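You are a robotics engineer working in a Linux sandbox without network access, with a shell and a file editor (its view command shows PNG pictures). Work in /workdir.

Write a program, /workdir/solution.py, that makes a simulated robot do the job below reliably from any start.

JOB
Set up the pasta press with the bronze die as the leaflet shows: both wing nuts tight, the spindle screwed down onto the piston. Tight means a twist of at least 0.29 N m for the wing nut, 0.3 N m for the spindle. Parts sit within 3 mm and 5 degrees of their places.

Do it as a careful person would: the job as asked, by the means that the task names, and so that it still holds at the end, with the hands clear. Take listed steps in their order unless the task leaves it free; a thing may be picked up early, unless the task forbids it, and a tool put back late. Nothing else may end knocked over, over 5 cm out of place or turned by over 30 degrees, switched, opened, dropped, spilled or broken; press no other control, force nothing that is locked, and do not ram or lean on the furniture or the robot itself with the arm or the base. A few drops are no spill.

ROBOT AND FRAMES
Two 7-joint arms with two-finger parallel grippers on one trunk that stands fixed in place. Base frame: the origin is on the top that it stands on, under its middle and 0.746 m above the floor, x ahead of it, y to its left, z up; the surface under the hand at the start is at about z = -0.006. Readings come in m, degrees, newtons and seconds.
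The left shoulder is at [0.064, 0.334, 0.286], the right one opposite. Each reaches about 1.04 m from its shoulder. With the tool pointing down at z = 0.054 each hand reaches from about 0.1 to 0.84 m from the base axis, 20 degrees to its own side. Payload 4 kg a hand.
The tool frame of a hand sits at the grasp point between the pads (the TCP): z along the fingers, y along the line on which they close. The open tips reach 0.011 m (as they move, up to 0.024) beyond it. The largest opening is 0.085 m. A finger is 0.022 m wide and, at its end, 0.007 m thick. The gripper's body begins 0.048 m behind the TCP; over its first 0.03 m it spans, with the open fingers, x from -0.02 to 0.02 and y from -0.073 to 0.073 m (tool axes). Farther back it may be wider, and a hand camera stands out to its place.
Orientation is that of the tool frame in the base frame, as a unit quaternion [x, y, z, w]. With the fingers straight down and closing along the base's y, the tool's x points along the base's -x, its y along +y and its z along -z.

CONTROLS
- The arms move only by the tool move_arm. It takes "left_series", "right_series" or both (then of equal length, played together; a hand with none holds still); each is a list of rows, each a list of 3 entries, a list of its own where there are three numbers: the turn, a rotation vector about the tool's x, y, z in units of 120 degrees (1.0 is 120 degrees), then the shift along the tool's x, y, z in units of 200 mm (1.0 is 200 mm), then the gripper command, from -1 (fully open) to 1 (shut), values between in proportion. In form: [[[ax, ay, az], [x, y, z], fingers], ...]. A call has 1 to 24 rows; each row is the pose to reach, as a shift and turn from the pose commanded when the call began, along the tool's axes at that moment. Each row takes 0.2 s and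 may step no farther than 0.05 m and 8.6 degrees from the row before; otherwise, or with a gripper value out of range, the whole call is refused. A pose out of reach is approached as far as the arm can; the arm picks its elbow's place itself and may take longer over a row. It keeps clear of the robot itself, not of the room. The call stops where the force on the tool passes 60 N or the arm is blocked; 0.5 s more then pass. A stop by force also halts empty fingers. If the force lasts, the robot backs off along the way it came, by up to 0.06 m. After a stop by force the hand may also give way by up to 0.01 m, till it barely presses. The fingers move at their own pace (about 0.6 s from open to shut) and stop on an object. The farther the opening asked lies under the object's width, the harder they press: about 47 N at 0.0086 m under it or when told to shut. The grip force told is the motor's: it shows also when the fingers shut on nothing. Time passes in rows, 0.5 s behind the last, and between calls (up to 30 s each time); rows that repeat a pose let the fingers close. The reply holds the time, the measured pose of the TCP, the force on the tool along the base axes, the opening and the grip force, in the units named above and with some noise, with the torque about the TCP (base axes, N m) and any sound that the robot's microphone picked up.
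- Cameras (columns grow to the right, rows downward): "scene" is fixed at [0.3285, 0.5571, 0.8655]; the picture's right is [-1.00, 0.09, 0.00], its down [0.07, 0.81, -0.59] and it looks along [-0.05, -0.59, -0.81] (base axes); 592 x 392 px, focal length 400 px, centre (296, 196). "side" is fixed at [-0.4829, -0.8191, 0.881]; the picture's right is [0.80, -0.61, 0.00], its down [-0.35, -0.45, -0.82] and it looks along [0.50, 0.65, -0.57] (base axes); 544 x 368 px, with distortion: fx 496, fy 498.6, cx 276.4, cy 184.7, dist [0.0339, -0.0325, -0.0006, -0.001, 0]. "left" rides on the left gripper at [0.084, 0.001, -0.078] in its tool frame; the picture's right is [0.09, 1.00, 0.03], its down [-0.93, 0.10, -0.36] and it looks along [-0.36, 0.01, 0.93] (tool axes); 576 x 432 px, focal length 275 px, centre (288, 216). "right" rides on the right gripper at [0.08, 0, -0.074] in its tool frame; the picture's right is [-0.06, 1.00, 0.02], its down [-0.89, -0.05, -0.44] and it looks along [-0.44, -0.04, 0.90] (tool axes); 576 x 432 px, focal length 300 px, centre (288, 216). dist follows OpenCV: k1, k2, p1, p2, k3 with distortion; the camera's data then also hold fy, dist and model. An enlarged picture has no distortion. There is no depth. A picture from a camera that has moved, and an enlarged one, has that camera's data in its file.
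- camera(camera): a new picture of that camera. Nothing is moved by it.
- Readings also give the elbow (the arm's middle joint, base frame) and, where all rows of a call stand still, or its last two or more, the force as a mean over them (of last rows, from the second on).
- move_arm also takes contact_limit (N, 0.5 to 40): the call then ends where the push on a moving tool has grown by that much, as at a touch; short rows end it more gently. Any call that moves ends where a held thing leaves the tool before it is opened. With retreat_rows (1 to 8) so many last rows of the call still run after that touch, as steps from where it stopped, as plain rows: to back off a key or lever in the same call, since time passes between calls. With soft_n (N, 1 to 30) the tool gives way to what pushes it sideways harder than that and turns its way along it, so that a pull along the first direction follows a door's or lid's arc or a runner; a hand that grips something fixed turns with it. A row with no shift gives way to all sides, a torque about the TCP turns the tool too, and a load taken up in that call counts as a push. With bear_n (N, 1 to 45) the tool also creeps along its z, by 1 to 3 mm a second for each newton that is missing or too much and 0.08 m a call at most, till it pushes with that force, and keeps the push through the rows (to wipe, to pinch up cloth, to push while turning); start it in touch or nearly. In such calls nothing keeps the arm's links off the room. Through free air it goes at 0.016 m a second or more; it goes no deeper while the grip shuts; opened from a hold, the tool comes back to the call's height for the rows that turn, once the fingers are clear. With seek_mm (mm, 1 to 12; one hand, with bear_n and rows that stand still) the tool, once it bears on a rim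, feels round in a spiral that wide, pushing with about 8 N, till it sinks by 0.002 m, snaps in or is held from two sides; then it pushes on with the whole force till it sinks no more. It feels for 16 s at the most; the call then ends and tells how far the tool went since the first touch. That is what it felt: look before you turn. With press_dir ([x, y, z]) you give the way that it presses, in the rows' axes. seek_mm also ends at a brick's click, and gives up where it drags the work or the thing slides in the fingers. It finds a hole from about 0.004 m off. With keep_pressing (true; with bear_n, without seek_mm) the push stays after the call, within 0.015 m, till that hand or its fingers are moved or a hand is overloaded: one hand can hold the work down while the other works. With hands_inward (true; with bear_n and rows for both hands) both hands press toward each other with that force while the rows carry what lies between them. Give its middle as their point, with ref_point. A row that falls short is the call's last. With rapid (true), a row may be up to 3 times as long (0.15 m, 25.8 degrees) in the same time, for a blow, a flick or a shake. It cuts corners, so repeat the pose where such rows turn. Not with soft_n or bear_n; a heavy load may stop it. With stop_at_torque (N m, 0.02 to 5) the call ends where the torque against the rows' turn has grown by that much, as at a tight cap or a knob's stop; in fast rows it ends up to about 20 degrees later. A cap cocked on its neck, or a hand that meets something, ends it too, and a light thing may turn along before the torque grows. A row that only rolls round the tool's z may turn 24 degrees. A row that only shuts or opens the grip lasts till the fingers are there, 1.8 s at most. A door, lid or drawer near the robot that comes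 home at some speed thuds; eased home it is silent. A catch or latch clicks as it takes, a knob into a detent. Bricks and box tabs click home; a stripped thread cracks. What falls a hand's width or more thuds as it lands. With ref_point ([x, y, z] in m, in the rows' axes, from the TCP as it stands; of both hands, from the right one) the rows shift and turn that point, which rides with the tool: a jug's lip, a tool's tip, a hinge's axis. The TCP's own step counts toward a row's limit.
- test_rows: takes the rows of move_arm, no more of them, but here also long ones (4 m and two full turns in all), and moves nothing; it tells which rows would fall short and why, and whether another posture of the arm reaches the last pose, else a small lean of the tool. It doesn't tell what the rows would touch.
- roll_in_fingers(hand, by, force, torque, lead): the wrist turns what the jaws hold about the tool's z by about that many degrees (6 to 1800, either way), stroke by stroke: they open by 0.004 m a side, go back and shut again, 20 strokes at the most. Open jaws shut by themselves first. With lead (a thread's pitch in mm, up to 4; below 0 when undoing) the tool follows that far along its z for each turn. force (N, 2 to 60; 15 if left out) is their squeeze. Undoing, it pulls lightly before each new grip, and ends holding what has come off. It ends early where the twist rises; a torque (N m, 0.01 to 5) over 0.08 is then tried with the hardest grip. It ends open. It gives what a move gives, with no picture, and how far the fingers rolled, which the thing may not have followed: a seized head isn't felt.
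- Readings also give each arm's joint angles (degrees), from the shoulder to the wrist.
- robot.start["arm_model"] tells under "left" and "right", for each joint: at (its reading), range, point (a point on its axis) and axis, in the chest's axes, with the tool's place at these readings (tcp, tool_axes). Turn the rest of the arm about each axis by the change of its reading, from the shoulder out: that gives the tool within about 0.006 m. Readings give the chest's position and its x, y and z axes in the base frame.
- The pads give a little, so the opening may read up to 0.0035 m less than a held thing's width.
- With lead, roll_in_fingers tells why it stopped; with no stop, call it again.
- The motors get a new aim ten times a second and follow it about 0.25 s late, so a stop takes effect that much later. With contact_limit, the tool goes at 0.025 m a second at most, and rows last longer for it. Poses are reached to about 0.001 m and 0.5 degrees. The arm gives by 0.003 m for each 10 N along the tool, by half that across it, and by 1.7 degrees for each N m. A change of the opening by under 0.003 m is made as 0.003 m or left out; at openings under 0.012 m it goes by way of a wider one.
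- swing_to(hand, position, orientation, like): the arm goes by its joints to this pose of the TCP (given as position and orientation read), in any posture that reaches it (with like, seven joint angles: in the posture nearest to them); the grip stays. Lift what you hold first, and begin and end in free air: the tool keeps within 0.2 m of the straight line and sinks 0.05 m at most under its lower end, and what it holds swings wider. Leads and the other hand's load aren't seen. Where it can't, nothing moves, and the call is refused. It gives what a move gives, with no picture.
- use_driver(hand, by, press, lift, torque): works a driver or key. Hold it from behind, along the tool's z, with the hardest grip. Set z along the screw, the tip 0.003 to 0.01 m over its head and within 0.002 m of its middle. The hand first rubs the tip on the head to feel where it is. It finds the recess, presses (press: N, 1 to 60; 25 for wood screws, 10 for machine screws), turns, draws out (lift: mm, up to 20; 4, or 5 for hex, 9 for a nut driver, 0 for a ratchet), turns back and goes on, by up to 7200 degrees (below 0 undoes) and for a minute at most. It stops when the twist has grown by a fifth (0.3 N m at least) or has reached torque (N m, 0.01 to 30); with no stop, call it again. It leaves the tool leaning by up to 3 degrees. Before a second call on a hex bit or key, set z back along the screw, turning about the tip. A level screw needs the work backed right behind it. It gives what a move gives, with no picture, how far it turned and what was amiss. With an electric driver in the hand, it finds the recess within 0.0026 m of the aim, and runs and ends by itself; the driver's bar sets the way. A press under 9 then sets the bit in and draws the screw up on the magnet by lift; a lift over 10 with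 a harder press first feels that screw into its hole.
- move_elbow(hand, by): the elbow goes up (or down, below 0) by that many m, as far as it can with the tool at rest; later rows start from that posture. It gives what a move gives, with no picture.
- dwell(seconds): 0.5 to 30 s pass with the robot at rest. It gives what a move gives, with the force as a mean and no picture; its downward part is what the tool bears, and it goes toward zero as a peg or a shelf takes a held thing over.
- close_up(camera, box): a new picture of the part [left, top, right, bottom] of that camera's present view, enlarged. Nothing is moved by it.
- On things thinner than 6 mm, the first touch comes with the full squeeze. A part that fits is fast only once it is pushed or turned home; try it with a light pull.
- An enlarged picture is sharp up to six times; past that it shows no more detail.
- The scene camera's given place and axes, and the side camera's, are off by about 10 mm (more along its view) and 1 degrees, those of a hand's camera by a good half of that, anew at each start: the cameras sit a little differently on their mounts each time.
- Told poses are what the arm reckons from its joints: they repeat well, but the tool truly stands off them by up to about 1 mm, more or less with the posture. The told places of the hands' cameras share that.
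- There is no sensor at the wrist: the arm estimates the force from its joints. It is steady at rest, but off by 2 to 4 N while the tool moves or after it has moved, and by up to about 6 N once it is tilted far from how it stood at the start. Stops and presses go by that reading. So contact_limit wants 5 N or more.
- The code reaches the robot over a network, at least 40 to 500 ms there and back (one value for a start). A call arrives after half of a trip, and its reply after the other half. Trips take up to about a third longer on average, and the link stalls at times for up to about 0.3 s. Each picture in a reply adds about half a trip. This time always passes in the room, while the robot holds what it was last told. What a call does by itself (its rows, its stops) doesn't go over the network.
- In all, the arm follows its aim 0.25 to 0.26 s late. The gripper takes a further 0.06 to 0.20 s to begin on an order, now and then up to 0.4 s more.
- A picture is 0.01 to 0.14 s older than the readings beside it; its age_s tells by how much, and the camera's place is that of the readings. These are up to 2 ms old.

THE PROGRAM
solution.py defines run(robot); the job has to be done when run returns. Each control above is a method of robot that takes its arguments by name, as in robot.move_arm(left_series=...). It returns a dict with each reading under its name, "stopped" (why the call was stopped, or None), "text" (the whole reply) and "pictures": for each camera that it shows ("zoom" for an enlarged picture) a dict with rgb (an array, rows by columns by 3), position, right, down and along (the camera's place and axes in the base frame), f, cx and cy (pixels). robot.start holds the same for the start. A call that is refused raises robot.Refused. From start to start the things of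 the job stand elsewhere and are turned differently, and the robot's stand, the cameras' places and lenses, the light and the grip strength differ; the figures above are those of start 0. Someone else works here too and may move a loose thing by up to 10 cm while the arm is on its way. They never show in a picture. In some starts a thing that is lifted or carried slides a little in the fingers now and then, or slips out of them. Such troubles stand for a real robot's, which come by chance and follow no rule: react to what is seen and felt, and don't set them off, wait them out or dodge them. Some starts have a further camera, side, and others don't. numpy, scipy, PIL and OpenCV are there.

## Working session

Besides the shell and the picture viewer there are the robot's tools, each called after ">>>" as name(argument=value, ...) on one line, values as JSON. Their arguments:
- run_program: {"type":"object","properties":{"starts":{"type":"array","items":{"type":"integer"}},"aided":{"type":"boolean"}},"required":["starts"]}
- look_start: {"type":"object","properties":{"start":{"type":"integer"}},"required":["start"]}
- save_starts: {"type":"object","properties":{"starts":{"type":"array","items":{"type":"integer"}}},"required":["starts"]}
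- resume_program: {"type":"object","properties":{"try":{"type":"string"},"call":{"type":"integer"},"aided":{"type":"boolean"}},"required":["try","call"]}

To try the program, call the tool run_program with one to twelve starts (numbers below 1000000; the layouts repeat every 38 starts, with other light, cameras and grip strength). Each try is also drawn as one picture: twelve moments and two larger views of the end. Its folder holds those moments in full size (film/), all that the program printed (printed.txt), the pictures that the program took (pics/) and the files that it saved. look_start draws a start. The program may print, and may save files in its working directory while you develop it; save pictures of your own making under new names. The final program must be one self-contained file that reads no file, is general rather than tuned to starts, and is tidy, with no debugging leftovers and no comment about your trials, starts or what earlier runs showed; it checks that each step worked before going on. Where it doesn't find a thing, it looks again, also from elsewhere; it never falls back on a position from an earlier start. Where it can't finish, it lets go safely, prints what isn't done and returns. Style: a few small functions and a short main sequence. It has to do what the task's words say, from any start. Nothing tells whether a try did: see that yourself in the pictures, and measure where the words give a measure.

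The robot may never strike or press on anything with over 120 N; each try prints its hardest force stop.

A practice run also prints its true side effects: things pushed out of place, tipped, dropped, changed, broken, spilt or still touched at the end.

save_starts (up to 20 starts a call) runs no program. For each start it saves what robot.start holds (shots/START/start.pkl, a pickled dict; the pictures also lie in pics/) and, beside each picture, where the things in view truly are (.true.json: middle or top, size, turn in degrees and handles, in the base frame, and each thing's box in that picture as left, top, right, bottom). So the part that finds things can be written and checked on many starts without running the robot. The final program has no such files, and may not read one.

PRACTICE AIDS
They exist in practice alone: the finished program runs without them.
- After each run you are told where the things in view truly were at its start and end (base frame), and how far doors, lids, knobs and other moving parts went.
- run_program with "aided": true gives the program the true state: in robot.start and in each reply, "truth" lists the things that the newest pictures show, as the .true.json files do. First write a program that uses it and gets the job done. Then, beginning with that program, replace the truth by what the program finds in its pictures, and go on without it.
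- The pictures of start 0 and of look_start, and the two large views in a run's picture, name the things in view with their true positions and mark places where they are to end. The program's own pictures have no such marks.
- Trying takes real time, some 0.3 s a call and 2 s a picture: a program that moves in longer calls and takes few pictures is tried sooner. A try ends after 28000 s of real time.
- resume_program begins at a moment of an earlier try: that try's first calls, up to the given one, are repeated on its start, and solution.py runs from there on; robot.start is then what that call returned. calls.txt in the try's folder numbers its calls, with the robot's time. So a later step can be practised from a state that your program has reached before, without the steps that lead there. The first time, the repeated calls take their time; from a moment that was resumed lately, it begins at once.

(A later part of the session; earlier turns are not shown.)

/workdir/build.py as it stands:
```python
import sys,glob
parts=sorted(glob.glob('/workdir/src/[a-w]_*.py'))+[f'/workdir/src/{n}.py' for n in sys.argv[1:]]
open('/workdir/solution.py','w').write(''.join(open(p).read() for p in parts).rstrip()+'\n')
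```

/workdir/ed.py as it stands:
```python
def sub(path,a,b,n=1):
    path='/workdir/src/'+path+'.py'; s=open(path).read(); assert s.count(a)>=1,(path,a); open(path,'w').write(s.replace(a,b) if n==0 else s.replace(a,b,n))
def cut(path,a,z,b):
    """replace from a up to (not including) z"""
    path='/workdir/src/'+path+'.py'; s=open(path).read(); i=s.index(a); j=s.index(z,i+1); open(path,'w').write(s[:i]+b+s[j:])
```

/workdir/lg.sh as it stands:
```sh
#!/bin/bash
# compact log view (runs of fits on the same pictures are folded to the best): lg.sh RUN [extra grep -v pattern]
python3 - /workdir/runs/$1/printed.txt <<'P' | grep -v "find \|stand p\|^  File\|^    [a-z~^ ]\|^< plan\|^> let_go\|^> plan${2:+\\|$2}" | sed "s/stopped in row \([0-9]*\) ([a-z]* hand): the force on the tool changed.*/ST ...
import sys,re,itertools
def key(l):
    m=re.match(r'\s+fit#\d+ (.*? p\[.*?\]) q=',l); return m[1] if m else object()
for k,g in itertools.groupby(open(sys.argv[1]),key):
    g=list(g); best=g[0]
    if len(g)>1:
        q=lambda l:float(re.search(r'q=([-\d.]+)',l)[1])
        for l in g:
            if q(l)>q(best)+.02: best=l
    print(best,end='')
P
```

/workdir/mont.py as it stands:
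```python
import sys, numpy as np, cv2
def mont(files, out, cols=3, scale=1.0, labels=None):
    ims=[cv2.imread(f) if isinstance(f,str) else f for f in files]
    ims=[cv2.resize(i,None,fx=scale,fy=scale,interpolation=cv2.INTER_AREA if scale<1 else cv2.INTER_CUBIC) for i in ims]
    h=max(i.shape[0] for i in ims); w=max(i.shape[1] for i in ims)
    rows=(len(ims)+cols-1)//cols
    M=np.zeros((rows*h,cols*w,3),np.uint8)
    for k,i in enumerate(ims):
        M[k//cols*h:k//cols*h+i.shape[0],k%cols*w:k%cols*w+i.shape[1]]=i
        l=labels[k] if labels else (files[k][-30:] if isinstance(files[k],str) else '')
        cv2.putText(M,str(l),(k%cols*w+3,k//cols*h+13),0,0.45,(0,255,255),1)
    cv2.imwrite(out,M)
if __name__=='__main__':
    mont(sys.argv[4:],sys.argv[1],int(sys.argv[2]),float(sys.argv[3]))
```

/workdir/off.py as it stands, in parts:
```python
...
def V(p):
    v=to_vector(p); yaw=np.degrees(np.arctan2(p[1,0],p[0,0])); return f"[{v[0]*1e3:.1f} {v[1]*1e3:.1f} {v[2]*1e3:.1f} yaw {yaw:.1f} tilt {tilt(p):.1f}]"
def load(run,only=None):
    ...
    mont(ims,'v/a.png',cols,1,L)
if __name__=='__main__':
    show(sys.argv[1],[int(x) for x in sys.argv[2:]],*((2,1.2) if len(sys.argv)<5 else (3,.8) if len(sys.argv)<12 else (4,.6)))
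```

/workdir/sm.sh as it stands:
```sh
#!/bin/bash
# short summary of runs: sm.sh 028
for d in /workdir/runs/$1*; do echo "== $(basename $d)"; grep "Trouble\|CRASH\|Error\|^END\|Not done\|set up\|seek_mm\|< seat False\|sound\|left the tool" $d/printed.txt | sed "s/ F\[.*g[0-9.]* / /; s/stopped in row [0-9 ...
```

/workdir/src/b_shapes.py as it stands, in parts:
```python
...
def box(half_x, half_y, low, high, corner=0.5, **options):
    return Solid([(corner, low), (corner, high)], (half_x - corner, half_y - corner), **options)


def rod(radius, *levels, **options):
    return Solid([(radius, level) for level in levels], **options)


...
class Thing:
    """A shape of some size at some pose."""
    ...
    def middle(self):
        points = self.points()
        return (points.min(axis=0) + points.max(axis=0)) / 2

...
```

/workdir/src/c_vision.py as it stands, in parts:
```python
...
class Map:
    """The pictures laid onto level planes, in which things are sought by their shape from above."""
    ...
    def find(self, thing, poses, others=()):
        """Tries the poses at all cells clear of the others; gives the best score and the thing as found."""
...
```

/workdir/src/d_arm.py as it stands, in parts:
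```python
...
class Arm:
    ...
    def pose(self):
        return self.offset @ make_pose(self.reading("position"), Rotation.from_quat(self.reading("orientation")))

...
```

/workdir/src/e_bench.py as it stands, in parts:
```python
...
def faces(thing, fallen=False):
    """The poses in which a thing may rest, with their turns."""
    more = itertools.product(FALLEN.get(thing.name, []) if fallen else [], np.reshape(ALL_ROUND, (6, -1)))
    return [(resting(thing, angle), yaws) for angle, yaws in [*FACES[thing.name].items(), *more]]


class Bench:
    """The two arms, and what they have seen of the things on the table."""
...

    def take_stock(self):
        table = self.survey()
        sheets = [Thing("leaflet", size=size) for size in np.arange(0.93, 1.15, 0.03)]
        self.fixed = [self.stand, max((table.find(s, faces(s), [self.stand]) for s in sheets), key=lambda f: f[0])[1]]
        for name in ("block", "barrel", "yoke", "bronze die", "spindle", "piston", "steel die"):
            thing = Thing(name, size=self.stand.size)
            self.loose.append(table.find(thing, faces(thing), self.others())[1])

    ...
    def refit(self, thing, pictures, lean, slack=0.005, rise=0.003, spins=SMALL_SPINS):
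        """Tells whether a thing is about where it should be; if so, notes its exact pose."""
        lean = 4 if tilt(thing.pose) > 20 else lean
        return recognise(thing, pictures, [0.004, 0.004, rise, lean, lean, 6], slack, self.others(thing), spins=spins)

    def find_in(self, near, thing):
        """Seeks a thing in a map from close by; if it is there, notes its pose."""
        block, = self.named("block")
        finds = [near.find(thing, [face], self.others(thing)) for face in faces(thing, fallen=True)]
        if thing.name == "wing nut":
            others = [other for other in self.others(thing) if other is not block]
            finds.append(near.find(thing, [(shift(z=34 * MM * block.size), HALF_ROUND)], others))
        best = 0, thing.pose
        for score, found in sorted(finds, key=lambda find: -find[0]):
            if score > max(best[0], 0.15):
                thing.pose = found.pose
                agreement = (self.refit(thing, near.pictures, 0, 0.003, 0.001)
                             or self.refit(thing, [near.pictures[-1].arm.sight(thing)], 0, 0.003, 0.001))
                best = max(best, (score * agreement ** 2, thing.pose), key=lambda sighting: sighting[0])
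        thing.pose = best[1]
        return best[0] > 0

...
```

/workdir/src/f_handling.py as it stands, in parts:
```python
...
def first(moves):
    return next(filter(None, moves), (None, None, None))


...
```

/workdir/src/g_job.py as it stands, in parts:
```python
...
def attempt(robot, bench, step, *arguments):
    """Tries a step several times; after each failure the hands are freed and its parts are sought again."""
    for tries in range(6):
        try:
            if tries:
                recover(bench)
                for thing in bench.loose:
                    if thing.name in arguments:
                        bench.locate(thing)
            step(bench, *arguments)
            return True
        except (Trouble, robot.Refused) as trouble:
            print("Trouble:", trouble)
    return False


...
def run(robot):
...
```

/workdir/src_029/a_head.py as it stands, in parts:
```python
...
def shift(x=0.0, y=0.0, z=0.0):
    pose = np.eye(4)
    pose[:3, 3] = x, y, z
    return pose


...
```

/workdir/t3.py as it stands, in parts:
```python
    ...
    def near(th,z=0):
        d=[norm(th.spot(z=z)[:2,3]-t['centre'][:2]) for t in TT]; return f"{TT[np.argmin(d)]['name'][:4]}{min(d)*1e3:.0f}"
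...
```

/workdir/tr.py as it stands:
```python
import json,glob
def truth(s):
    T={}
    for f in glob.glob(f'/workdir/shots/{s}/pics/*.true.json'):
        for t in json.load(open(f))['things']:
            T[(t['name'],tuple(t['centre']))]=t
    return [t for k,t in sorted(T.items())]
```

```bash
cd /workdir
python3 - <<'E'
from ed import *
sub('e_bench','''        self.fixed = [self.stand, max((table.find(s, faces(s), [self.stand]) for s in sheets), key=lambda f: f[0])[1]]
''','''        foreground = Thing("foreground", self.table.pose, solids=[box(400, 900, 0, 1, at=(-290, 0, 0))])
        self.fixed = [self.stand, max((table.find(s, faces(s), [foreground]) for s in sheets), key=lambda f: f[0])[1]]
''')
sub('e_bench','''    def take_stock(self):
''','''    def take_stock(self):
        """Finds the leaflet, which leans behind the stand, and then the parts round it."""
''')
sub('e_bench','or self.refit(thing, [near.pictures[-1]','or 0.8 * self.refit(thing, [near.pictures[-1]')
sub('e_bench','np.arange(0.93, 1.15, 0.03)','np.arange(0.93, 1.18, 0.03)')
sub('g_job','for tries in range(6)','for tries in range(8)')
E
cat > t_stock.py <<'E'
from off import *
import multiprocessing as mp, os
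def one(run):
    try: arms,P=load(run,range(16,24))
    except Exception as e: return run+' none'
    S=load.D['snap']
    if not S: return run+' none'
    s=S[min(S)]
    b=Bench.__new__(Bench); b.fixed,b.built,old=([Thing(*t) for t in s[k]] for k in('fixed','built','loose')); b.stand=b.fixed[0]; b.loose=[]
    for a,r in zip(('left','right'),s['arms']): arms[a].camera_error=r[0]
    table=Map(P[16:24],b.stand.pose[:3,3],(0.36,0.6),0.002)
    b.survey=lambda:table
    b.take_stock(); out=f"{run} leaf {V(inv(b.table.pose)@b.fixed[1].pose)[:12]}"
    T=truth(int(run.split('start')[1])%38)
    for i,t in enumerate(b.loose):
        oth=b.fixed+b.loose[:i]
        s1,_=table.find(t,faces(t),oth); s2,f2=table.find(t,faces(t),oth+[Thing('x',shift(*t.middle()),solids=[rod(110 if t.name=='block' else 50,0,1)])])
        e=min((norm(t.middle()[:2]-x['centre'][:2]),x['name']) for x in T)
        out+=f" | {t.name[:6]} {s1:.2f}/{s2:.2f}"+(f" !{e[1]} {e[0]*1e3:.0f}" if e[0]>.02 or t.name.split()[0] not in e[1] else '')
    return out
if __name__=='__main__':
    for r in mp.Pool(2,maxtasksperchild=1).imap(one,[os.path.basename(x) for x in sys.argv[1:]]): print(r,flush=True)
E
export OMP_NUM_THREADS=1; time python3 t_stock.py runs/040* runs/032_start1{2,6,7,8,9} runs/031_start{11,3,5,9} runs/029_start{7,8,10}
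```

```text
040_start0 leaf [245.1 21.0  | block 0.89/0.13 | barrel 0.66/0.32 | yoke 0.73/0.12 | bronze 0.93/0.25 | spindl 0.45/0.14 | piston 0.70/0.44 | steel  0.71/0.32
040_start1 leaf [218.2 66.9  | block 0.85/0.19 | barrel 0.68/0.11 | yoke 0.70/0.14 | bronze 0.88/0.22 | spindl 0.63/0.19 | piston 0.72/0.40 | steel  0.73/0.32
040_start13 leaf [241.8 35.3  | block 0.79/0.19 | barrel 0.75/0.44 | yoke 0.58/0.17 | bronze 0.91/0.11 | spindl 0.41/0.17 | piston 0.58/0.49 | steel  0.75/0.32
040_start14 leaf [229.5 79.0  | block 0.81/0.32 | barrel 0.77/0.20 | yoke 0.74/0.10 | bronze 0.94/0.17 | spindl 0.44/0.20 | piston 0.75/0.44 | steel  0.66/0.34
040_start15 leaf [216.6 -7.8  | block 0.84/0.14 | barrel 0.77/0.17 | yoke 0.69/0.15 | bronze 0.91/0.17 | spindl 0.48/0.16 | piston 0.67/0.47 | steel  0.71/0.35
040_start2 leaf [179.7 55.0  | block 0.83/0.27 | barrel 0.77/0.13 | yoke 0.71/0.12 | bronze 0.93/0.21 | spindl 0.53/0.17 | piston 0.64/0.46 | steel  0.76/0.34
040_start4 leaf [226.1 -79.0 | block 0.83/0.24 | barrel 0.75/0.06 | yoke 0.59/0.00 | bronze 0.92/0.26 | spindl 0.59/0.15 | piston 0.74/0.39 | steel  0.65/0.36
040_start6 leaf [222.3 80.9  | block 0.77/0.22 | barrel 0.65/0.29 | yoke 0.70/0.12 | bronze 0.96/0.18 | spindl 0.62/0.24 | piston 0.69/0.41 | steel  0.68/0.34
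032_start12 leaf [243.8 99.8  | block 0.83/0.25 | barrel 0.70/0.13 | yoke 0.66/0.12 | bronze 0.86/0.24 | spindl 0.31/0.17 | piston 0.68/0.39 | steel  0.59/0.38
032_start16 leaf [214.9 64.3  | block 0.83/0.28 | barrel 0.70/0.11 | yoke 0.67/0.10 | bronze 0.88/0.25 | spindl 0.37/0.18 | piston 0.72/0.45 | steel  0.65/0.32
032_start17 leaf [197.3 82.9  | block 0.86/0.19 | barrel 0.78/0.26 | yoke 0.77/0.17 | bronze 0.89/0.17 | spindl 0.36/0.18 | piston 0.76/0.39 | steel  0.67/0.32
032_start18 leaf [211.5 15.8  | block 0.83/0.28 | barrel 0.75/0.33 | yoke 0.72/0.13 | bronze 0.92/0.15 | spindl 0.41/0.16 | piston 0.71/0.36 | steel  0.57/0.33
032_start19 leaf [176.8 46.5  | block 0.82/0.15 | barrel 0.73/0.30 | yoke 0.66/0.14 | bronze 0.91/0.23 | spindl 0.33/0.19 | piston 0.70/0.44 | steel  0.69/0.33
031_start11 leaf [226.7 -40.0 | block 0.85/0.27 | barrel 0.78/0.15 | yoke 0.71/0.09 | bronze 0.94/0.14 | spindl 0.46/0.17 | piston 0.59/0.37 | steel  0.62/0.43
031_start3 leaf [235.6 -80.2 | block 0.89/0.13 | barrel 0.67/0.20 | yoke 0.55/0.11 | bronze 0.86/0.22 | spindl 0.33/0.16 | piston 0.65/0.37 | steel  0.62/0.33
031_start5 leaf [238.2 -90.3 | block 0.87/0.22 | barrel 0.70/0.29 | yoke 0.62/0.15 | bronze 0.94/0.24 | spindl 0.46/0.16 | piston 0.70/0.42 | steel  0.62/0.29
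031_start9 leaf [203.1 70.7  | block 0.87/0.21 | barrel 0.64/0.24 | yoke 0.74/0.14 | bronze 0.88/0.15 | spindl 0.39/0.16 | piston 0.70/0.47 | steel  0.71/0.29
029_start7 leaf [225.8 13.1  | block 0.88/0.16 | barrel 0.67/0.15 | yoke 0.72/0.12 | bronze 0.89/0.22 | spindl 0.36/0.19 | piston 0.66/0.36 | steel  0.62/0.27
029_start8 leaf [230.9 77.9  | block 0.82/0.33 | barrel 0.68/0.23 | yoke 0.65/0.13 | bronze 0.95/0.19 | spindl 0.50/0.23 | piston 0.72/0.41 | steel  0.83/0.49
029_start10 leaf [238.1 -99.2 | block 0.88/0.28 | barrel 0.77/0.30 | yoke 0.69/0.14 | bronze 0.96/0.25 | spindl 0.46/0.17 | piston 0.67/0.44 | steel  0.78/0.31
real	3m52.202s
user	6m54.118s
sys	0m45.133s
```

```bash
cd /workdir; python3 - <<'E'
from ed import *
cut('e_bench','''        for name in ("block", "barrel"''','''            self.loose.append(table.find(thing''','''        things = [Thing(name, size=self.stand.size) for name in ("block", "barrel", "yoke", "bronze die", "spindle", "piston", "steel die")]
        for thing in sorted(things, key=lambda thing: -table.find(thing, faces(thing), self.fixed)[0]):
''')
sub('e_bench','and then the parts round it.','and then the other things, the plainest first.')
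E
export OMP_NUM_THREADS=1; python3 t_stock.py runs/040_start13 runs/031_start11 runs/032_start18 runs/031_start3; python3 build.py dev
```

```text
040_start13 leaf [241.8 35.3  | bronze 0.91/0.46 | block 0.79/0.19 | steel  0.75/0.71 | barrel 0.75/0.12 | yoke 0.58/0.06 | piston 0.58/0.26 | spindl 0.41/0.17
031_start11 leaf [226.7 -40.0 | bronze 0.94/0.57 | block 0.85/0.27 | steel  0.79/0.62 !piston 2 | barrel 0.78/0.15 | yoke 0.71/0.09 | piston 0.37/0.27 !steel ribbon die 2 | spindl 0.46/0.17
032_start18 leaf [211.5 15.8  | bronze 0.92/0.48 | steel  0.83/0.57 !piston 2 | block 0.83/0.28 | barrel 0.75/0.11 | yoke 0.72/0.05 | piston 0.36/0.22 !steel ribbon die 2 | spindl 0.41/0.16
031_start3 leaf [235.6 -80.2 | block 0.89/0.13 | bronze 0.86/0.37 | steel  0.76/0.62 !piston 1 | barrel 0.67/0.08 | piston 0.37/0.26 !steel ribbon die 1 | yoke 0.55/0.09 | spindl 0.33/0.16
```

>>> run_program(starts=[39,53,41,43,45,46,47,48])

```text
start 39: the program ran to its end; ended at 1463 s after 869 calls; force stops 0; side effects: none; picture: runs/041_start39/film.png
truly, at the start (base frame, m): bronze die middle [0.419, -0.081, 0.006], turned 151.0 degrees; loaded barrel middle [0.399, 0.246, 0.037], turned -69.0 degrees; piston middle [0.156, -0.075, 0.017], turned -129.0 degrees; yoke middle [0.047, -0.136, 0.014], turned 173.0 degrees; wing nut middle [0.269, -0.396, 0.045], turned 45.0 degrees; wing nut middle [0.267, -0.447, 0.045], turned -50.0 degrees; spindle middle [0.383, -0.299, 0.044], turned -92.0 degrees; flour bag middle [0.583, -0.535, 0.104], turned -62.0 degrees; parts block middle [0.276, -0.362, 0.02], turned -94.0 degrees; leaflet middle [0.601, -0.046, 0.136], turned -101.0 degrees; flour bag middle [0.58, -0.698, 0.104], turned -133.0 degrees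; steel ribbon die middle [0.338, 0.076, 0.006], turned -89.0 degrees
truly, at the end (base frame, m): loaded barrel middle [0.278, -0.071, 0.095], turned -120.0 degrees; piston middle [0.278, -0.071, 0.127], turned -121.0 degrees; yoke middle [0.278, -0.071, 0.149], turned 84.0 degrees; wing nut middle [0.284, -0.014, 0.157], turned -64.0 degrees; wing nut middle [0.272, -0.128, 0.157], turned -91.0 degrees; spindle middle [0.278, -0.071, 0.192], turned -179.0 degrees; flour bag middle [0.583, -0.535, 0.104], turned -62.0 degrees; flour bag middle [0.58, -0.698, 0.104], turned -133.0 degrees; parts block middle [0.276, -0.362, 0.02], turned -94.0 degrees

start 53: the program ran to its end; ended at 964 s after 681 calls; force stops 0; side effects: none; picture: runs/041_start53/film.png
truly, at the start (base frame, m): bronze die middle [0.405, 0.001, 0.002], turned -31.0 degrees; loaded barrel middle [0.304, 0.269, 0.032], turned -168.0 degrees; piston middle [0.473, 0.266, 0.013], turned 164.0 degrees; yoke middle [0.152, -0.205, 0.01], turned -133.0 degrees; wing nut middle [0.393, -0.293, 0.039], turned -124.0 degrees; wing nut middle [0.43, -0.328, 0.039], turned 179.0 degrees; spindle middle [0.289, -0.252, 0.006], turned 100.0 degrees; leaflet middle [0.616, -0.071, 0.13], turned -88.0 degrees; parts block middle [0.414, -0.283, 0.016], turned -90.0 degrees; steel ribbon die middle [0.398, 0.105, 0.002], turned -140.0 degrees; flour bag middle [0.661, -0.483, 0.095]
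truly, at the end (base frame, m): loaded barrel middle [0.302, -0.055, 0.087], turned 168.0 degrees; piston middle [0.473, 0.266, 0.013], turned 164.0 degrees; yoke middle [0.152, -0.205, 0.01], turned -133.0 degrees; wing nut middle [0.43, -0.328, 0.039], turned 179.0 degrees; spindle middle [0.289, -0.252, 0.006], turned 100.0 degrees; flour bag middle [0.604, -0.638, 0.095]; flour bag middle [0.661, -0.483, 0.095]; parts block middle [0.414, -0.283, 0.016], turned -90.0 degrees

start 41: the program ran to its end; ended at 1857 s after 985 calls; force stops 0; side effects: none; picture: runs/041_start41/film.png
truly, at the start (base frame, m): bronze die middle [0.214, 0.377, 0.0], turned 8.0 degrees; loaded barrel middle [0.344, 0.187, 0.029], turned 168.0 degrees; piston middle [0.43, 0.34, 0.01], turned 29.0 degrees; yoke middle [0.058, -0.134, 0.007], turned 164.0 degrees; wing nut middle [0.34, -0.152, 0.036], turned 151.0 degrees; wing nut middle [0.329, -0.232, 0.036], turned -33.0 degrees; spindle middle [0.318, 0.096, 0.004], turned -131.0 degrees; leaflet middle [0.561, -0.024, 0.133], turned -93.0 degrees; parts block middle [0.343, -0.16, 0.013], turned -92.0 degrees; steel ribbon die middle [0.333, 0.303, 0.0], turned -130.0 degrees
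truly, at the end (base frame, m): bronze die middle [0.23, 0.072, 0.048], turned -8.0 degrees; loaded barrel middle [0.23, 0.072, 0.082], turned 143.0 degrees; piston middle [0.229, 0.071, 0.112], turned -27.0 degrees; yoke middle [0.229, 0.073, 0.131], turned 87.0 degrees; wing nut middle [0.232, 0.125, 0.139], turned -89.0 degrees; wing nut middle [0.227, 0.02, 0.139], turned -9.0 degrees; spindle middle [0.229, 0.073, 0.172], turned -176.0 degrees; flour bag middle [0.584, -0.351, 0.098]; flour bag middle [0.551, -0.526, 0.098]; parts block middle [0.343, -0.16, 0.013], turned -92.0 degrees; steel ribbon die middle [0.333, 0.303, 0.0], turned -130.0 degrees

start 43: the program ran to its end; ended at 1039 s after 910 calls; force stops 0; side effects: none; picture: runs/041_start43/film.png
truly, at the start (base frame, m): bronze die middle [0.196, 0.18, 0.007], turned -25.0 degrees; loaded barrel middle [0.53, 0.296, 0.037], turned -63.0 degrees; piston middle [0.377, 0.342, 0.018], turned -166.0 degrees; yoke middle [0.449, 0.013, 0.015], turned 38.0 degrees; wing nut middle [0.406, -0.207, 0.045], turned 176.0 degrees; wing nut middle [0.407, -0.262, 0.045], turned -146.0 degrees; spindle middle [0.206, -0.241, 0.011], turned -175.0 degrees; steel ribbon die middle [0.408, 0.258, 0.007], turned -43.0 degrees; parts block middle [0.426, -0.192, 0.021], turned -91.0 degrees; leaflet middle [0.655, -0.052, 0.125], turned -94.0 degrees
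truly, at the end (base frame, m): bronze die middle [0.329, 0.048, 0.057], turned -57.0 degrees; loaded barrel middle [0.329, 0.048, 0.092], turned -109.0 degrees; piston middle [0.377, 0.342, 0.018], turned -166.0 degrees; yoke middle [0.449, 0.013, 0.015], turned 38.0 degrees; wing nut middle [0.406, -0.207, 0.045], turned 176.0 degrees; wing nut middle [0.407, -0.262, 0.045], turned -146.0 degrees; spindle middle [0.206, -0.241, 0.011], turned -175.0 degrees; parts block middle [0.426, -0.192, 0.021], turned -91.0 degrees; steel ribbon die middle [0.408, 0.258, 0.007], turned -43.0 degrees

start 45: the program ran to its end; ended at 1119 s after 965 calls; force stops 0; side effects: none; picture: runs/041_start45/film.png
truly, at the start (base frame, m): bronze die middle [0.225, 0.227, 0.001], turned -72.0 degrees; loaded barrel middle [0.166, 0.327, 0.03], turned -172.0 degrees; piston middle [0.451, 0.298, 0.011], turned -70.0 degrees; yoke middle [0.152, -0.083, 0.008], turned 9.0 degrees; wing nut middle [0.296, -0.256, 0.037], turned -51.0 degrees; wing nut middle [0.279, -0.302, 0.037], turned -48.0 degrees; spindle middle [0.399, -0.033, 0.004], turned 60.0 degrees; leaflet middle [0.602, 0.032, 0.134], turned -95.0 degrees; parts block middle [0.288, -0.252, 0.014], turned -101.0 degrees; flour bag middle [0.629, -0.361, 0.089]; steel ribbon die middle [0.393, 0.215, 0.001], turned -39.0 degrees
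truly, at the end (base frame, m): bronze die middle [0.279, 0.05, 0.049], turned -109.0 degrees; loaded barrel middle [0.278, 0.05, 0.083], turned 77.0 degrees; piston middle [0.451, 0.298, 0.011], turned -70.0 degrees; yoke middle [0.152, -0.083, 0.008], turned 9.0 degrees; wing nut middle [0.296, -0.256, 0.037], turned -51.0 degrees; wing nut middle [0.279, -0.302, 0.037], turned -48.0 degrees; spindle middle [0.399, -0.033, 0.004], turned 60.0 degrees; flour bag middle [0.629, -0.361, 0.089]; parts block middle [0.288, -0.252, 0.014], turned -101.0 degrees; flour bag middle [0.603, -0.589, 0.089]

start 46: the program ran to its end; ended at 593 s after 446 calls; force stops 0; side effects: none; picture: runs/041_start46/film.png
truly, at the start (base frame, m): bronze die middle [0.146, -0.143, 0.005], turned -54.0 degrees; loaded barrel middle [0.361, 0.17, 0.037], turned -64.0 degrees; piston middle [0.077, 0.179, 0.016], turned -171.0 degrees; yoke middle [0.333, -0.098, 0.013], turned -75.0 degrees; wing nut middle [0.178, -0.332, 0.045], turned 23.0 degrees; wing nut middle [0.185, -0.386, 0.045], turned 141.0 degrees; spindle middle [0.361, 0.053, 0.009], turned -157.0 degrees; leaflet middle [0.556, 0.107, 0.141], turned -89.0 degrees; flour bag middle [0.571, -0.376, 0.096]; parts block middle [0.19, -0.31, 0.02], turned -84.0 degrees; steel ribbon die middle [0.278, 0.151, 0.005], turned -107.0 degrees
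truly, at the end (base frame, m): bronze die middle [0.225, 0.02, 0.058], turned -22.0 degrees; loaded barrel middle [0.225, 0.019, 0.094], turned -97.0 degrees; piston middle [0.077, 0.179, 0.016], turned -171.0 degrees; yoke middle [0.333, -0.098, 0.013], turned -75.0 degrees; wing nut middle [0.178, -0.332, 0.045], turned 23.0 degrees; wing nut middle [0.185, -0.386, 0.045], turned 141.0 degrees; spindle middle [0.361, 0.053, 0.009], turned -157.0 degrees; flour bag middle [0.571, -0.376, 0.096]; flour bag middle [0.611, -0.557, 0.096]; parts block middle [0.19, -0.31, 0.02], turned -84.0 degrees

start 47: the program ran to its end; ended at 521 s after 436 calls; force stops 0; side effects: none; picture: runs/041_start47/film.png
truly, at the start (base frame, m): bronze die middle [0.411, 0.272, 0.002], turned -133.0 degrees; loaded barrel middle [0.404, 0.023, 0.031], turned -114.0 degrees; piston middle [0.264, 0.312, 0.012], turned 36.0 degrees; yoke middle [0.164, 0.021, 0.01], turned 40.0 degrees; wing nut middle [0.345, -0.265, 0.038], turned -10.0 degrees; wing nut middle [0.338, -0.305, 0.038], turned -26.0 degrees; spindle middle [0.237, -0.325, 0.006], turned -134.0 degrees; leaflet middle [0.578, 0.075, 0.127], turned -96.0 degrees; flour bag middle [0.604, -0.418, 0.097]; steel ribbon die middle [0.337, 0.18, 0.002], turned -132.0 degrees; parts block middle [0.372, -0.246, 0.015], turned -103.0 degrees
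truly, at the end (base frame, m): bronze die middle [0.28, 0.012, 0.05], turned -165.0 degrees; loaded barrel middle [0.28, 0.012, 0.083], turned -130.0 degrees; piston middle [0.264, 0.312, 0.012], turned 36.0 degrees; yoke middle [0.164, 0.021, 0.01], turned 40.0 degrees; wing nut middle [0.345, -0.265, 0.038], turned -10.0 degrees; wing nut middle [0.338, -0.305, 0.038], turned -26.0 degrees; spindle middle [0.237, -0.325, 0.006], turned -134.0 degrees; flour bag middle [0.604, -0.418, 0.097]; parts block middle [0.372, -0.246, 0.015], turned -103.0 degrees; flour bag middle [0.675, -0.587, 0.097]

start 48: the program ran to its end; ended at 858 s after 672 calls; force stops 0; side effects: none; picture: runs/041_start48/film.png
truly, at the start (base frame, m): bronze die middle [0.157, 0.087, 0.005], turned -55.0 degrees; loaded barrel middle [0.141, 0.472, 0.035], turned -25.0 degrees; piston middle [0.48, 0.272, 0.015], turned -28.0 degrees; yoke middle [0.149, -0.104, 0.013], turned -75.0 degrees; wing nut middle [0.446, -0.159, 0.042], turned 80.0 degrees; wing nut middle [0.452, -0.234, 0.042], turned 4.0 degrees; spindle middle [0.265, -0.222, 0.009], turned 56.0 degrees; parts block middle [0.431, -0.158, 0.018], turned -80.0 degrees; leaflet middle [0.61, -0.01, 0.126], turned -90.0 degrees; steel ribbon die middle [0.337, 0.319, 0.005], turned -122.0 degrees; flour bag middle [0.679, -0.332, 0.1], turned -84.0 degrees; flour bag middle [0.605, -0.479, 0.1], turned -39.0 degrees
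truly, at the end (base frame, m): bronze die middle [0.283, 0.094, 0.054], turned -86.0 degrees; loaded barrel middle [0.284, 0.093, 0.09], turned 160.0 degrees; piston middle [0.48, 0.272, 0.015], turned -28.0 degrees; yoke middle [0.149, -0.104, 0.013], turned -75.0 degrees; wing nut middle [0.446, -0.159, 0.042], turned 80.0 degrees; wing nut middle [0.452, -0.234, 0.042], turned 4.0 degrees; spindle middle [0.265, -0.222, 0.009], turned 56.0 degrees; flour bag middle [0.605, -0.479, 0.1], turned -39.0 degrees; parts block middle [0.431, -0.158, 0.018], turned -80.0 degrees; flour bag middle [0.679, -0.332, 0.1], turned -84.0 degrees; steel ribbon die middle [0.337, 0.319, 0.005], turned -122.0 degrees
```

```bash
cd /workdir
for s in 53 43 45 46 47 48; do echo == $s; grep "find piston\|fit#.* piston\|Trouble" runs/041_start$s/printed.txt | head -14 | cut -c1-110; done; ./sm.sh 041_start39; ./sm.sh 041_start41
```

```text
== 53
   find piston 0.63 [473.2 267.2 -4.3 yaw 0.0 tilt 0.0] 0.1s
   find piston 0.36 [399.2 103.2 -4.3 yaw 0.0 tilt 0.0] 0.1s
Trouble: the left arm stopped: stopped in row 3 (left hand): the held thing left the tool; the commanded pose 
Trouble: the right arm stopped: stopped in row 5 (right hand): the held thing left the tool; the commanded pos
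Trouble: the right arm stopped: stopped in row 7 (right hand): the held thing left the tool; the commanded pos
   fit#292 piston p[78] q=0.35 [396.6 107.5 -3.9 yaw 0.0 tilt 0.0] moved [-2.6  4.3  0.3] s=0.971
Trouble: the piston is no longer where it was
   find piston 0.50 [397.7 104.8 -4.3 yaw 0.0 tilt 0.0] 0.1s
   fit#293 piston p[79, 80] q=0.49 [400.0 104.1 -2.4 yaw 0.0 tilt 0.0] moved [ 2.3 -0.6  1.9] s=0.971
   fit#294 piston p[81] q=0.39 [399.0 103.8 -4.1 yaw 0.0 tilt 0.0] moved [ 1.4 -1.   0.2] s=0.971
   fit#295 piston p[79, 80] q=0.58 [398.9 104.5 5.1 yaw 0.1 tilt 4.8] moved [-0.4  1.3  9.4] s=0.971
   fit#296 piston p[79, 80] q=0.58 [396.7 105.8 -0.4 yaw 0.1 tilt 5.7] moved [-1.   2.5  3.9] s=0.971
   fit#297 piston p[79, 80] q=0.57 [399.5 104.3 6.1 yaw 0.0 tilt 0.2] moved [-1.2  1.1 10.3] s=0.971
   fit#298 piston p[82] q=0.55 [400.4 102.9 5.4 yaw 0.1 tilt 4.8] moved [ 1.5 -1.6  0.2] s=0.971
== 43
   find piston 0.66 [375.5 340.4 -0.2 yaw 0.0 tilt 0.0] 0.1s
   find piston 0.37 [409.5 258.4 -0.2 yaw 0.0 tilt 0.0] 0.1s
   fit#42 piston p[42] q=0.36 [405.7 259.8 0.0 yaw 0.0 tilt 0.0] moved [-3.8  1.3  0.2] s=0.981
Trouble: the piston is no longer where it was
   find piston 0.41 [401.8 253.8 -0.2 yaw 0.0 tilt 0.0] 0.1s
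   fit#43 piston p[43, 44] q=0.43 [405.4 256.2 0.2 yaw 0.0 tilt 0.0] moved [3.7 2.4 0.4] s=0.981
   fit#44 piston p[45] q=0.33 [405.1 256.7 -0.1 yaw 0.0 tilt 0.0] moved [3.3 2.9 0.1] s=0.981
   fit#45 piston p[43, 44] q=0.49 [407.8 256.9 7.4 yaw -0.0 tilt 1.6] moved [-1.7 -1.5  7.6] s=0.981
   fit#46 piston p[43, 44] q=0.47 [406.8 256.4 4.8 yaw 0.2 tilt 4.5] moved [-1.2 -2.   4.9] s=0.981
   fit#47 piston p[43, 44] q=0.50 [408.1 257.1 7.4 yaw -0.2 tilt 5.0] moved [-2.9 -1.3  7.5] s=0.981
   find piston 0.37 [409.5 258.4 -0.2 yaw 0.0 tilt 0.0] 0.8s
   find piston 0.38 [403.0 257.4 -0.2 yaw 0.0 tilt 0.0] 0.1s
   fit#48 piston p[54, 55] q=0.39 [405.0 255.8 -1.0 yaw 0.0 tilt 0.0] moved [ 2.1 -1.5 -0.8] s=0.981
   fit#49 piston p[56] q=0.34 [405.6 257.0 0.7 yaw 0.0 tilt 0.0] moved [ 2.6 -0.4  0.8] s=0.981
== 45
   find piston 0.58 [450.6 297.4 -6.7 yaw 0.0 tilt 0.0] 0.1s
   find piston 0.40 [394.6 215.4 -6.7 yaw 0.0 tilt 0.0] 0.1s
   fit#71 piston p[47] q=0.35 [390.0 215.7 -6.5 yaw 0.0 tilt 0.0] moved [-4.7  0.3  0.2] s=0.941
Trouble: the piston is no longer where it was
   find piston 0.40 [390.0 215.4 -6.7 yaw 0.0 tilt 0.0] 0.1s
   fit#72 piston p[48, 49] q=0.42 [390.6 214.5 -6.1 yaw 0.0 tilt 0.0] moved [ 0.6 -0.9  0.6] s=0.941
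   fit#73 piston p[50] q=0.35 [393.6 216.6 -7.1 yaw 0.0 tilt 0.0] moved [ 3.5  1.2 -0.4] s=0.941
   fit#74 piston p[48, 49] q=0.42 [390.9 214.3 -4.5 yaw 0.0 tilt 0.4] moved [-3.7 -1.1  2.2] s=0.941
   fit#75 piston p[48, 49] q=0.40 [392.9 216.1 -5.2 yaw -0.0 tilt 4.6] moved [-0.3  0.7  1.4] s=0.941
   fit#76 piston p[48, 49] q=0.51 [393.5 214.6 1.5 yaw -0.1 tilt 5.3] moved [-2.6 -0.8  8.1] s=0.941
   find piston 0.42 [394.6 215.4 -6.7 yaw 0.0 tilt 0.0] 0.7s
   find piston 0.36 [395.7 223.0 -6.7 yaw 0.0 tilt 0.0] 0.1s
   fit#77 piston p[59, 60] q=0.35 [394.9 220.4 -6.6 yaw 0.0 tilt 0.0] moved [-0.8 -2.6  0.1] s=0.941
   fit#78 piston p[61] q=0.25 [398.5 222.3 -6.8 yaw 0.0 tilt 0.0] moved [ 2.8 -0.7 -0.1] s=0.941
== 46
   find piston 0.77 [75.2 177.8 -1.9 yaw 0.0 tilt 0.0] 0.0s
   find piston 0.46 [277.2 149.8 -1.9 yaw 0.0 tilt 0.0] 0.0s
Trouble: the left arm stopped: stopped in row 5 (left hand): the held thing left the tool; the commanded pose 
   fit#105 piston p[50] q=0.36 [275.2 149.8 -1.7 yaw 0.0 tilt 0.0] moved [-2.   0.   0.3] s=1.024
Trouble: the piston is no longer where it was
   find piston 0.49 [278.8 151.3 -1.9 yaw 0.0 tilt 0.0] 0.1s
   fit#106 piston p[51, 52] q=0.49 [279.4 151.8 -1.1 yaw 0.0 tilt 0.0] moved [0.7 0.5 0.8] s=1.024
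   fit#107 piston p[53] q=0.37 [279.7 150.0 -1.5 yaw 0.0 tilt 0.0] moved [ 1.  -1.3  0.5] s=1.024
   fit#108 piston p[51, 52] q=0.62 [279.4 150.4 11.1 yaw 0.0 tilt 3.9] moved [ 2.2  0.6 13.1] s=1.024
   fit#109 piston p[51, 52] q=0.61 [279.0 150.1 11.0 yaw 0.1 tilt 4.6] moved [ 3.4  0.3 12.9] s=1.024
   fit#110 piston p[51, 52] q=0.61 [279.5 150.5 11.2 yaw -0.1 tilt 2.6] moved [ 0.7  0.7 13.1] s=1.024
   fit#111 piston p[54] q=0.60 [280.3 153.7 11.3 yaw 0.0 tilt 3.9] moved [0.9 3.3 0.2] s=1.024
   fit#112 piston p[55] q=0.65 [281.4 155.2 10.8 yaw 0.0 tilt 3.9] moved [ 1.1  1.5 -0.5] s=1.024
Trouble: the fingers missed the piston
== 47
   find piston 0.63 [264.1 312.4 -4.8 yaw 0.0 tilt 0.0] 0.0s
   find piston 0.37 [336.1 180.4 -4.8 yaw 0.0 tilt 0.0] 0.0s
   fit#96 piston p[45] q=0.37 [335.0 181.7 -4.4 yaw 0.0 tilt 0.0] moved [-1.1  1.3  0.3] s=0.939
Trouble: the piston is no longer where it was
   find piston 0.56 [337.7 180.4 -4.8 yaw 0.0 tilt 0.0] 0.1s
   fit#97 piston p[46, 47] q=0.60 [337.0 180.7 -2.0 yaw 0.0 tilt 0.0] moved [-0.6  0.2  2.8] s=0.939
   fit#98 piston p[48] q=0.42 [336.3 181.2 -1.9 yaw 0.0 tilt 0.0] moved [-0.8  0.6  0.1] s=0.939
Trouble: the piston is no longer where it was
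   find piston 0.56 [337.0 180.7 -4.8 yaw 0.0 tilt 0.0] 0.1s
   fit#99 piston p[49, 50] q=0.53 [336.3 181.7 -4.6 yaw 0.0 tilt 0.0] moved [-0.8  1.1  0.1] s=0.939
   fit#100 piston p[51] q=0.44 [335.9 181.4 -4.0 yaw 0.0 tilt 0.0] moved [-1.1  0.7  0.8] s=0.939
   fit#101 piston p[49, 50] q=0.57 [337.6 180.1 3.0 yaw 0.0 tilt 2.2] moved [ 0.6 -0.6  4.9] s=0.939
   fit#102 piston p[49, 50] q=0.53 [337.2 180.1 2.7 yaw 0.1 tilt 6.0] moved [ 1.7 -0.6  4.6] s=0.939
   fit#103 piston p[49, 50] q=0.56 [337.7 180.1 3.0 yaw -0.1 tilt 1.4] moved [-0.8 -0.6  4.9] s=0.939
== 48
   find piston 0.66 [481.1 272.0 -1.7 yaw 0.0 tilt 0.0] 0.1s
   find piston 0.40 [337.1 320.0 -1.7 yaw 0.0 tilt 0.0] 0.1s
Trouble: the left arm stopped: stopped in row 18 (left hand): the held thing left the tool; the commanded pose
   fit#223 piston p[62] q=0.34 [334.1 317.7 -1.7 yaw 0.0 tilt 0.0] moved [-3.  -2.3 -0. ] s=0.975
Trouble: the piston is no longer where it was
   find piston 0.49 [337.1 320.0 -1.7 yaw 0.0 tilt 0.0] 0.1s
   fit#224 piston p[63, 64] q=0.43 [337.4 320.9 -0.8 yaw 0.0 tilt 0.0] moved [0.3 1.  0.9] s=0.975
   fit#225 piston p[65] q=0.32 [337.6 319.1 -1.6 yaw 0.0 tilt 0.0] moved [ 0.6 -0.8  0.1] s=0.975
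   fit#226 piston p[63, 64] q=0.56 [337.8 318.5 8.7 yaw -0.0 tilt 2.3] moved [ 0.7 -1.5 10.4] s=0.975
   fit#227 piston p[63, 64] q=0.54 [337.6 318.4 8.7 yaw -0.1 tilt 3.9] moved [ 2.  -1.5 10.4] s=0.975
   fit#228 piston p[63, 64] q=0.57 [338.3 318.6 9.3 yaw 0.1 tilt 2.8] moved [-0.3 -1.4 10.9] s=0.975
   find piston 0.41 [337.1 320.0 -1.7 yaw 0.0 tilt 0.0] 1.0s
   find piston 0.42 [337.1 318.9 -1.7 yaw 0.0 tilt 0.0] 0.1s
   fit#229 piston p[74, 75] q=0.42 [339.1 318.5 -1.3 yaw 0.0 tilt 0.0] moved [ 2.1 -0.4  0.4] s=0.975
== 041_start39
Trouble: the stand was not found
The press is set up.
END c869 t1463 r1545 cpu137 mem329
6.33 2.21 0.49 5.94 2.22 0.46 -0.39 0.36 0.14 11.83 3.60 0.99 0.49 
bronze die [-0.1 -0.8 51.3] 0.1;barrel [-0.2 -0.5 55.6] 0.2;piston [ -0.7 -0.2 108. ] 0.2;yoke [ -0.7 -0.2 132.6] 0.1;wing nut [ 55.7 -0.8 144.7] 0.0;wing nut [-56.5 -0.5 144.4] 0.0;spindle [ -0.8 -0.1 145.1] 0.0;
== 041_start41
   c169 t249 l {} [400.9 40.1 165.2 yaw -45.0 tilt 179.6] left the tool; the commanded pose is now the  
Trouble: the left arm stopped:  the held thing left the tool; the commanded pose is now the measured one
   c271 t412 l seek44 [227.4 72.6 145.2 yaw -59.6 tilt 179.4]  {'the left tool went since the first touch': [-0.0013, -0.0003, -0.0008]}
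Trouble: the piston is not seated
Trouble: the spindle is no longer where it was
The press is set up.
END c985 t1857 r2091 cpu243 mem330
4.97 2.32 0.71 0.54 4.65 2.53 0.65 0.51 -0.48 0.52 0.12 11.66 4.23 1.28 0.73 
bronze die [-0.3 -0.5 51. ] 0.1;barrel [-0.1 -0.6 56. ] 0.1;piston [ 0.6 1.5 110.4] 3.6;yoke [ 0.3 0. 132.1] 0.2;wing nut [ 55.8 -0.1 144.9] 0.0;wing nut [-56.3 -0. 144.6] 0.0;spindle [ 0.1 0. 144.9] 0.0;
```

```bash
cd /workdir; grep "stand\|Trouble" runs/041_start39/printed.txt | head -18 | cut -c1-170; ./lg.sh 041_start41 | awk '/install.*piston/{p=1} /install.*yoke/{p=0} p' | cut -c1-150
```

```text
   find stand 0.52 [284.0 -70.0 0.0 yaw 72.0 tilt 0.0] 0.2s
   fit#0 stand p[0, 1, 2, 3, 4, 5, 6, 7, 8] q=0.42 [278.5 -69.8 -1.2 yaw 73.9 tilt 0.0] moved [-5.5  0.2 -1.2] s=1.019
   fit#1 stand p[0, 1, 2, 3, 4, 5, 6, 7, 8] q=0.46 [278.0 -69.9 -1.1 yaw 75.7 tilt 0.0] moved [-0.6 -0.2  0.1] s=1.017
   fit#2 stand p[0, 1, 2, 3, 4, 5, 6, 7, 8] q=0.46 [278.0 -70.0 -0.9 yaw 75.9 tilt 0.0] moved [ 0.  -0.1  0.2] s=1.017
Trouble: the stand was not found
   find stand 0.70 [277.0 -70.0 -0.9 yaw 84.0 tilt 0.0] 0.4s
   fit#3 stand p[9, 10, 11, 12, 13, 14, 15, 16, 17] q=0.84 [277.9 -70.0 -0.9 yaw 84.0 tilt 0.0] moved [ 1. -0. -0.] s=1.021
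   fit#4 stand p[9, 10, 11, 12, 13, 14, 15, 16, 17] q=0.84 [277.9 -70.0 -0.9 yaw 84.0 tilt 0.0] moved [ 0. -0. -0.] s=1.021
   fit#5 stand p[9, 10, 11, 12, 13, 14, 15, 16, 17] q=0.84 [277.9 -70.0 -0.9 yaw 84.0 tilt 0.0] moved [-0. -0.  0.] s=1.021
   fit#6 stand p[18, 19, 20, 21, 22, 23, 24] q=0.86 [277.6 -71.0 -0.4 yaw 84.1 tilt 0.0] moved [-0.4 -1.   0.4] s=1.021
   fit#7 stand p[18, 19, 20, 21, 22, 23, 24] q=0.86 [277.6 -71.0 -0.4 yaw 84.1 tilt 0.0] moved [-0.  0. -0.] s=1.021
   fit#8 stand p[18, 19, 20, 21, 22, 23, 24] q=0.86 [277.6 -71.0 -0.4 yaw 84.1 tilt 0.0] moved [ 0. -0.  0.] s=1.021
   fit#110 stand p[45] q=0.86 [278.2 -70.1 -0.9 yaw 84.0 tilt 0.0] moved [ 0.2 -0.1  0. ] s=1.021
   fit#125 stand p[53] q=0.86 [277.9 -70.6 -0.9 yaw 84.0 tilt 0.0] moved [-0.  -0.6  0. ] s=1.021
   fit#140 stand p[61] q=0.85 [278.2 -70.3 -0.9 yaw 84.0 tilt 0.0] moved [ 0.3 -0.3  0. ] s=1.021
   fit#177 stand p[69] q=0.68 [277.7 -70.3 -0.9 yaw 84.0 tilt 0.0] moved [-0.2 -0.3  0. ] s=1.021
   fit#253 stand p[82] q=0.78 [278.1 -70.6 -0.9 yaw 84.0 tilt 0.0] moved [ 0.1 -0.6  0. ] s=1.021
   fit#383 stand p[101] q=0.79 [278.7 -71.0 -0.9 yaw 84.0 tilt 0.0] moved [ 0.8 -1.   0. ] s=1.021
> install c246 t354 r368 piston
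> pick c247 t354 r371 piston[426.9 340.5 -6.7 y0.0 t0.0] grasp left w13 [0.0 -0.0 44.0 y-0.0 t180.0]
 fit#59 piston p[52] q=0.86 [428.8 340.0 -7.2 y0.0 t0.0] moved [ 1.9 -0.6 -0.5]
 fit#60 piston p[53] q=0.82 [428.8 340.1 -7.5 y0.0 t0.0] moved [-0. 0.1 -0.4]
 c257 t373 l cl [428.4 340.2 36.3 y0.0 t180.0] F[0.2, -1.0, -0.8] T[0.02, -0.04, 0.02] w25.2 g0.1 
 fit#61 piston p[54] q=0.75 [427.9 340.0 31.8 y0.0 t0.4] moved [-0.4 -0.1 -0.1]
> seat c260 t376 r387 [228.9 72.5 94.5 y-62.5 t0.0]
 fit#64 piston p[55] q=0.79 [228.7 72.3 141.5 y-62.5 t0.4] moved [-0.2 0.2 0.3]
 fit#67 piston p[56] q=0.81 [229.0 72.3 121.4 y-62.4 t0.4] moved [ 0.5 -0.3 0.1]
 c268 t388 l cl [229.3 72.6 157.8 y-62.4 t179.6] F[1.1, -0.1, 0.2] T[0.1, 0.2, 0.04] w13.3 g41.7 STOP9
 c269 t393 l {'bear_n': 44} [228.4 72.9 146.2 y-62.4 t179.6] F[-5.8, 10.4, 42.9] T[0.3, 0.03, 0.06] w13.3 g41.6 
 c270 t395 l {'bear_n': 6} [228.5 72.8 146.1 y-62.4 t179.8] F[-1.7, 2.3, 4.6] T[0.14, -0.11, 0.05] w13.3 g41.0 
 c271 t412 l {'bear_n': 44, 'seek_mm': 4} [227.4 72.6 145.2 y-59.6 t179.4] F[3.7, -2.0, 5.9] T[0.17, 0.12, 0.16] w12.8 g41.6 {'the left tool went sinc
 c272 t414 l {'bear_n': 6} [227.4 72.7 145.1 y-59.7 t179.3] F[3.6, -2.0, 5.7] T[0.19, 0.1, 0.14] w12.8 g41.3 
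 c273 t420 l {'bear_n': 44} [227.4 73.0 133.1 y-59.7 t179.4] F[-2.1, 6.5, 44.3] T[0.58, 0.14, 0.24] w12.8 g41.4 
 c274 t422 l {'bear_n': 6} [227.5 73.0 133.1 y-59.7 t179.4] F[1.9, -1.3, 4.5] T[0.36, -0.12, 0.23] w12.8 g41.5 
< seat True
 SHORT c276 left want [227.8 72.7 179.7 y-59.6 t179.6] is [225.2 73.3 176.8 y-59.6 t179.6] q[ 39. 11. -21. 122. 6. 47. -4.] model[ 58. 10. 0. 123. 0. 
< let_go piston[228.0 72.7 89.7 y-59.7 t0.5]
 fit#71 piston p[58, 59] q=0.84 [228.2 72.4 96.8 y-62.5 t4.7] moved [-0.7 -0.2 2.3]
Trouble: the piston is not seated
> recover c288 t439 r482 
 fit#74 piston p[60, 61] q=0.14 [312.6 73.8 -6.9 y0.0 t0.0] moved [ 2.8 2.6 -0.2]
 fit#75 piston p[62] q=0.08 [313.2 72.8 -6.7 y0.0 t0.0] moved [3.3 1.6 0. ]
 fit#76 piston p[60, 61] q=0.82 [227.5 73.1 96.7 y-62.5 t3.6] moved [-0.7 0.7 -0.1]
> install c297 t449 r492 piston
```

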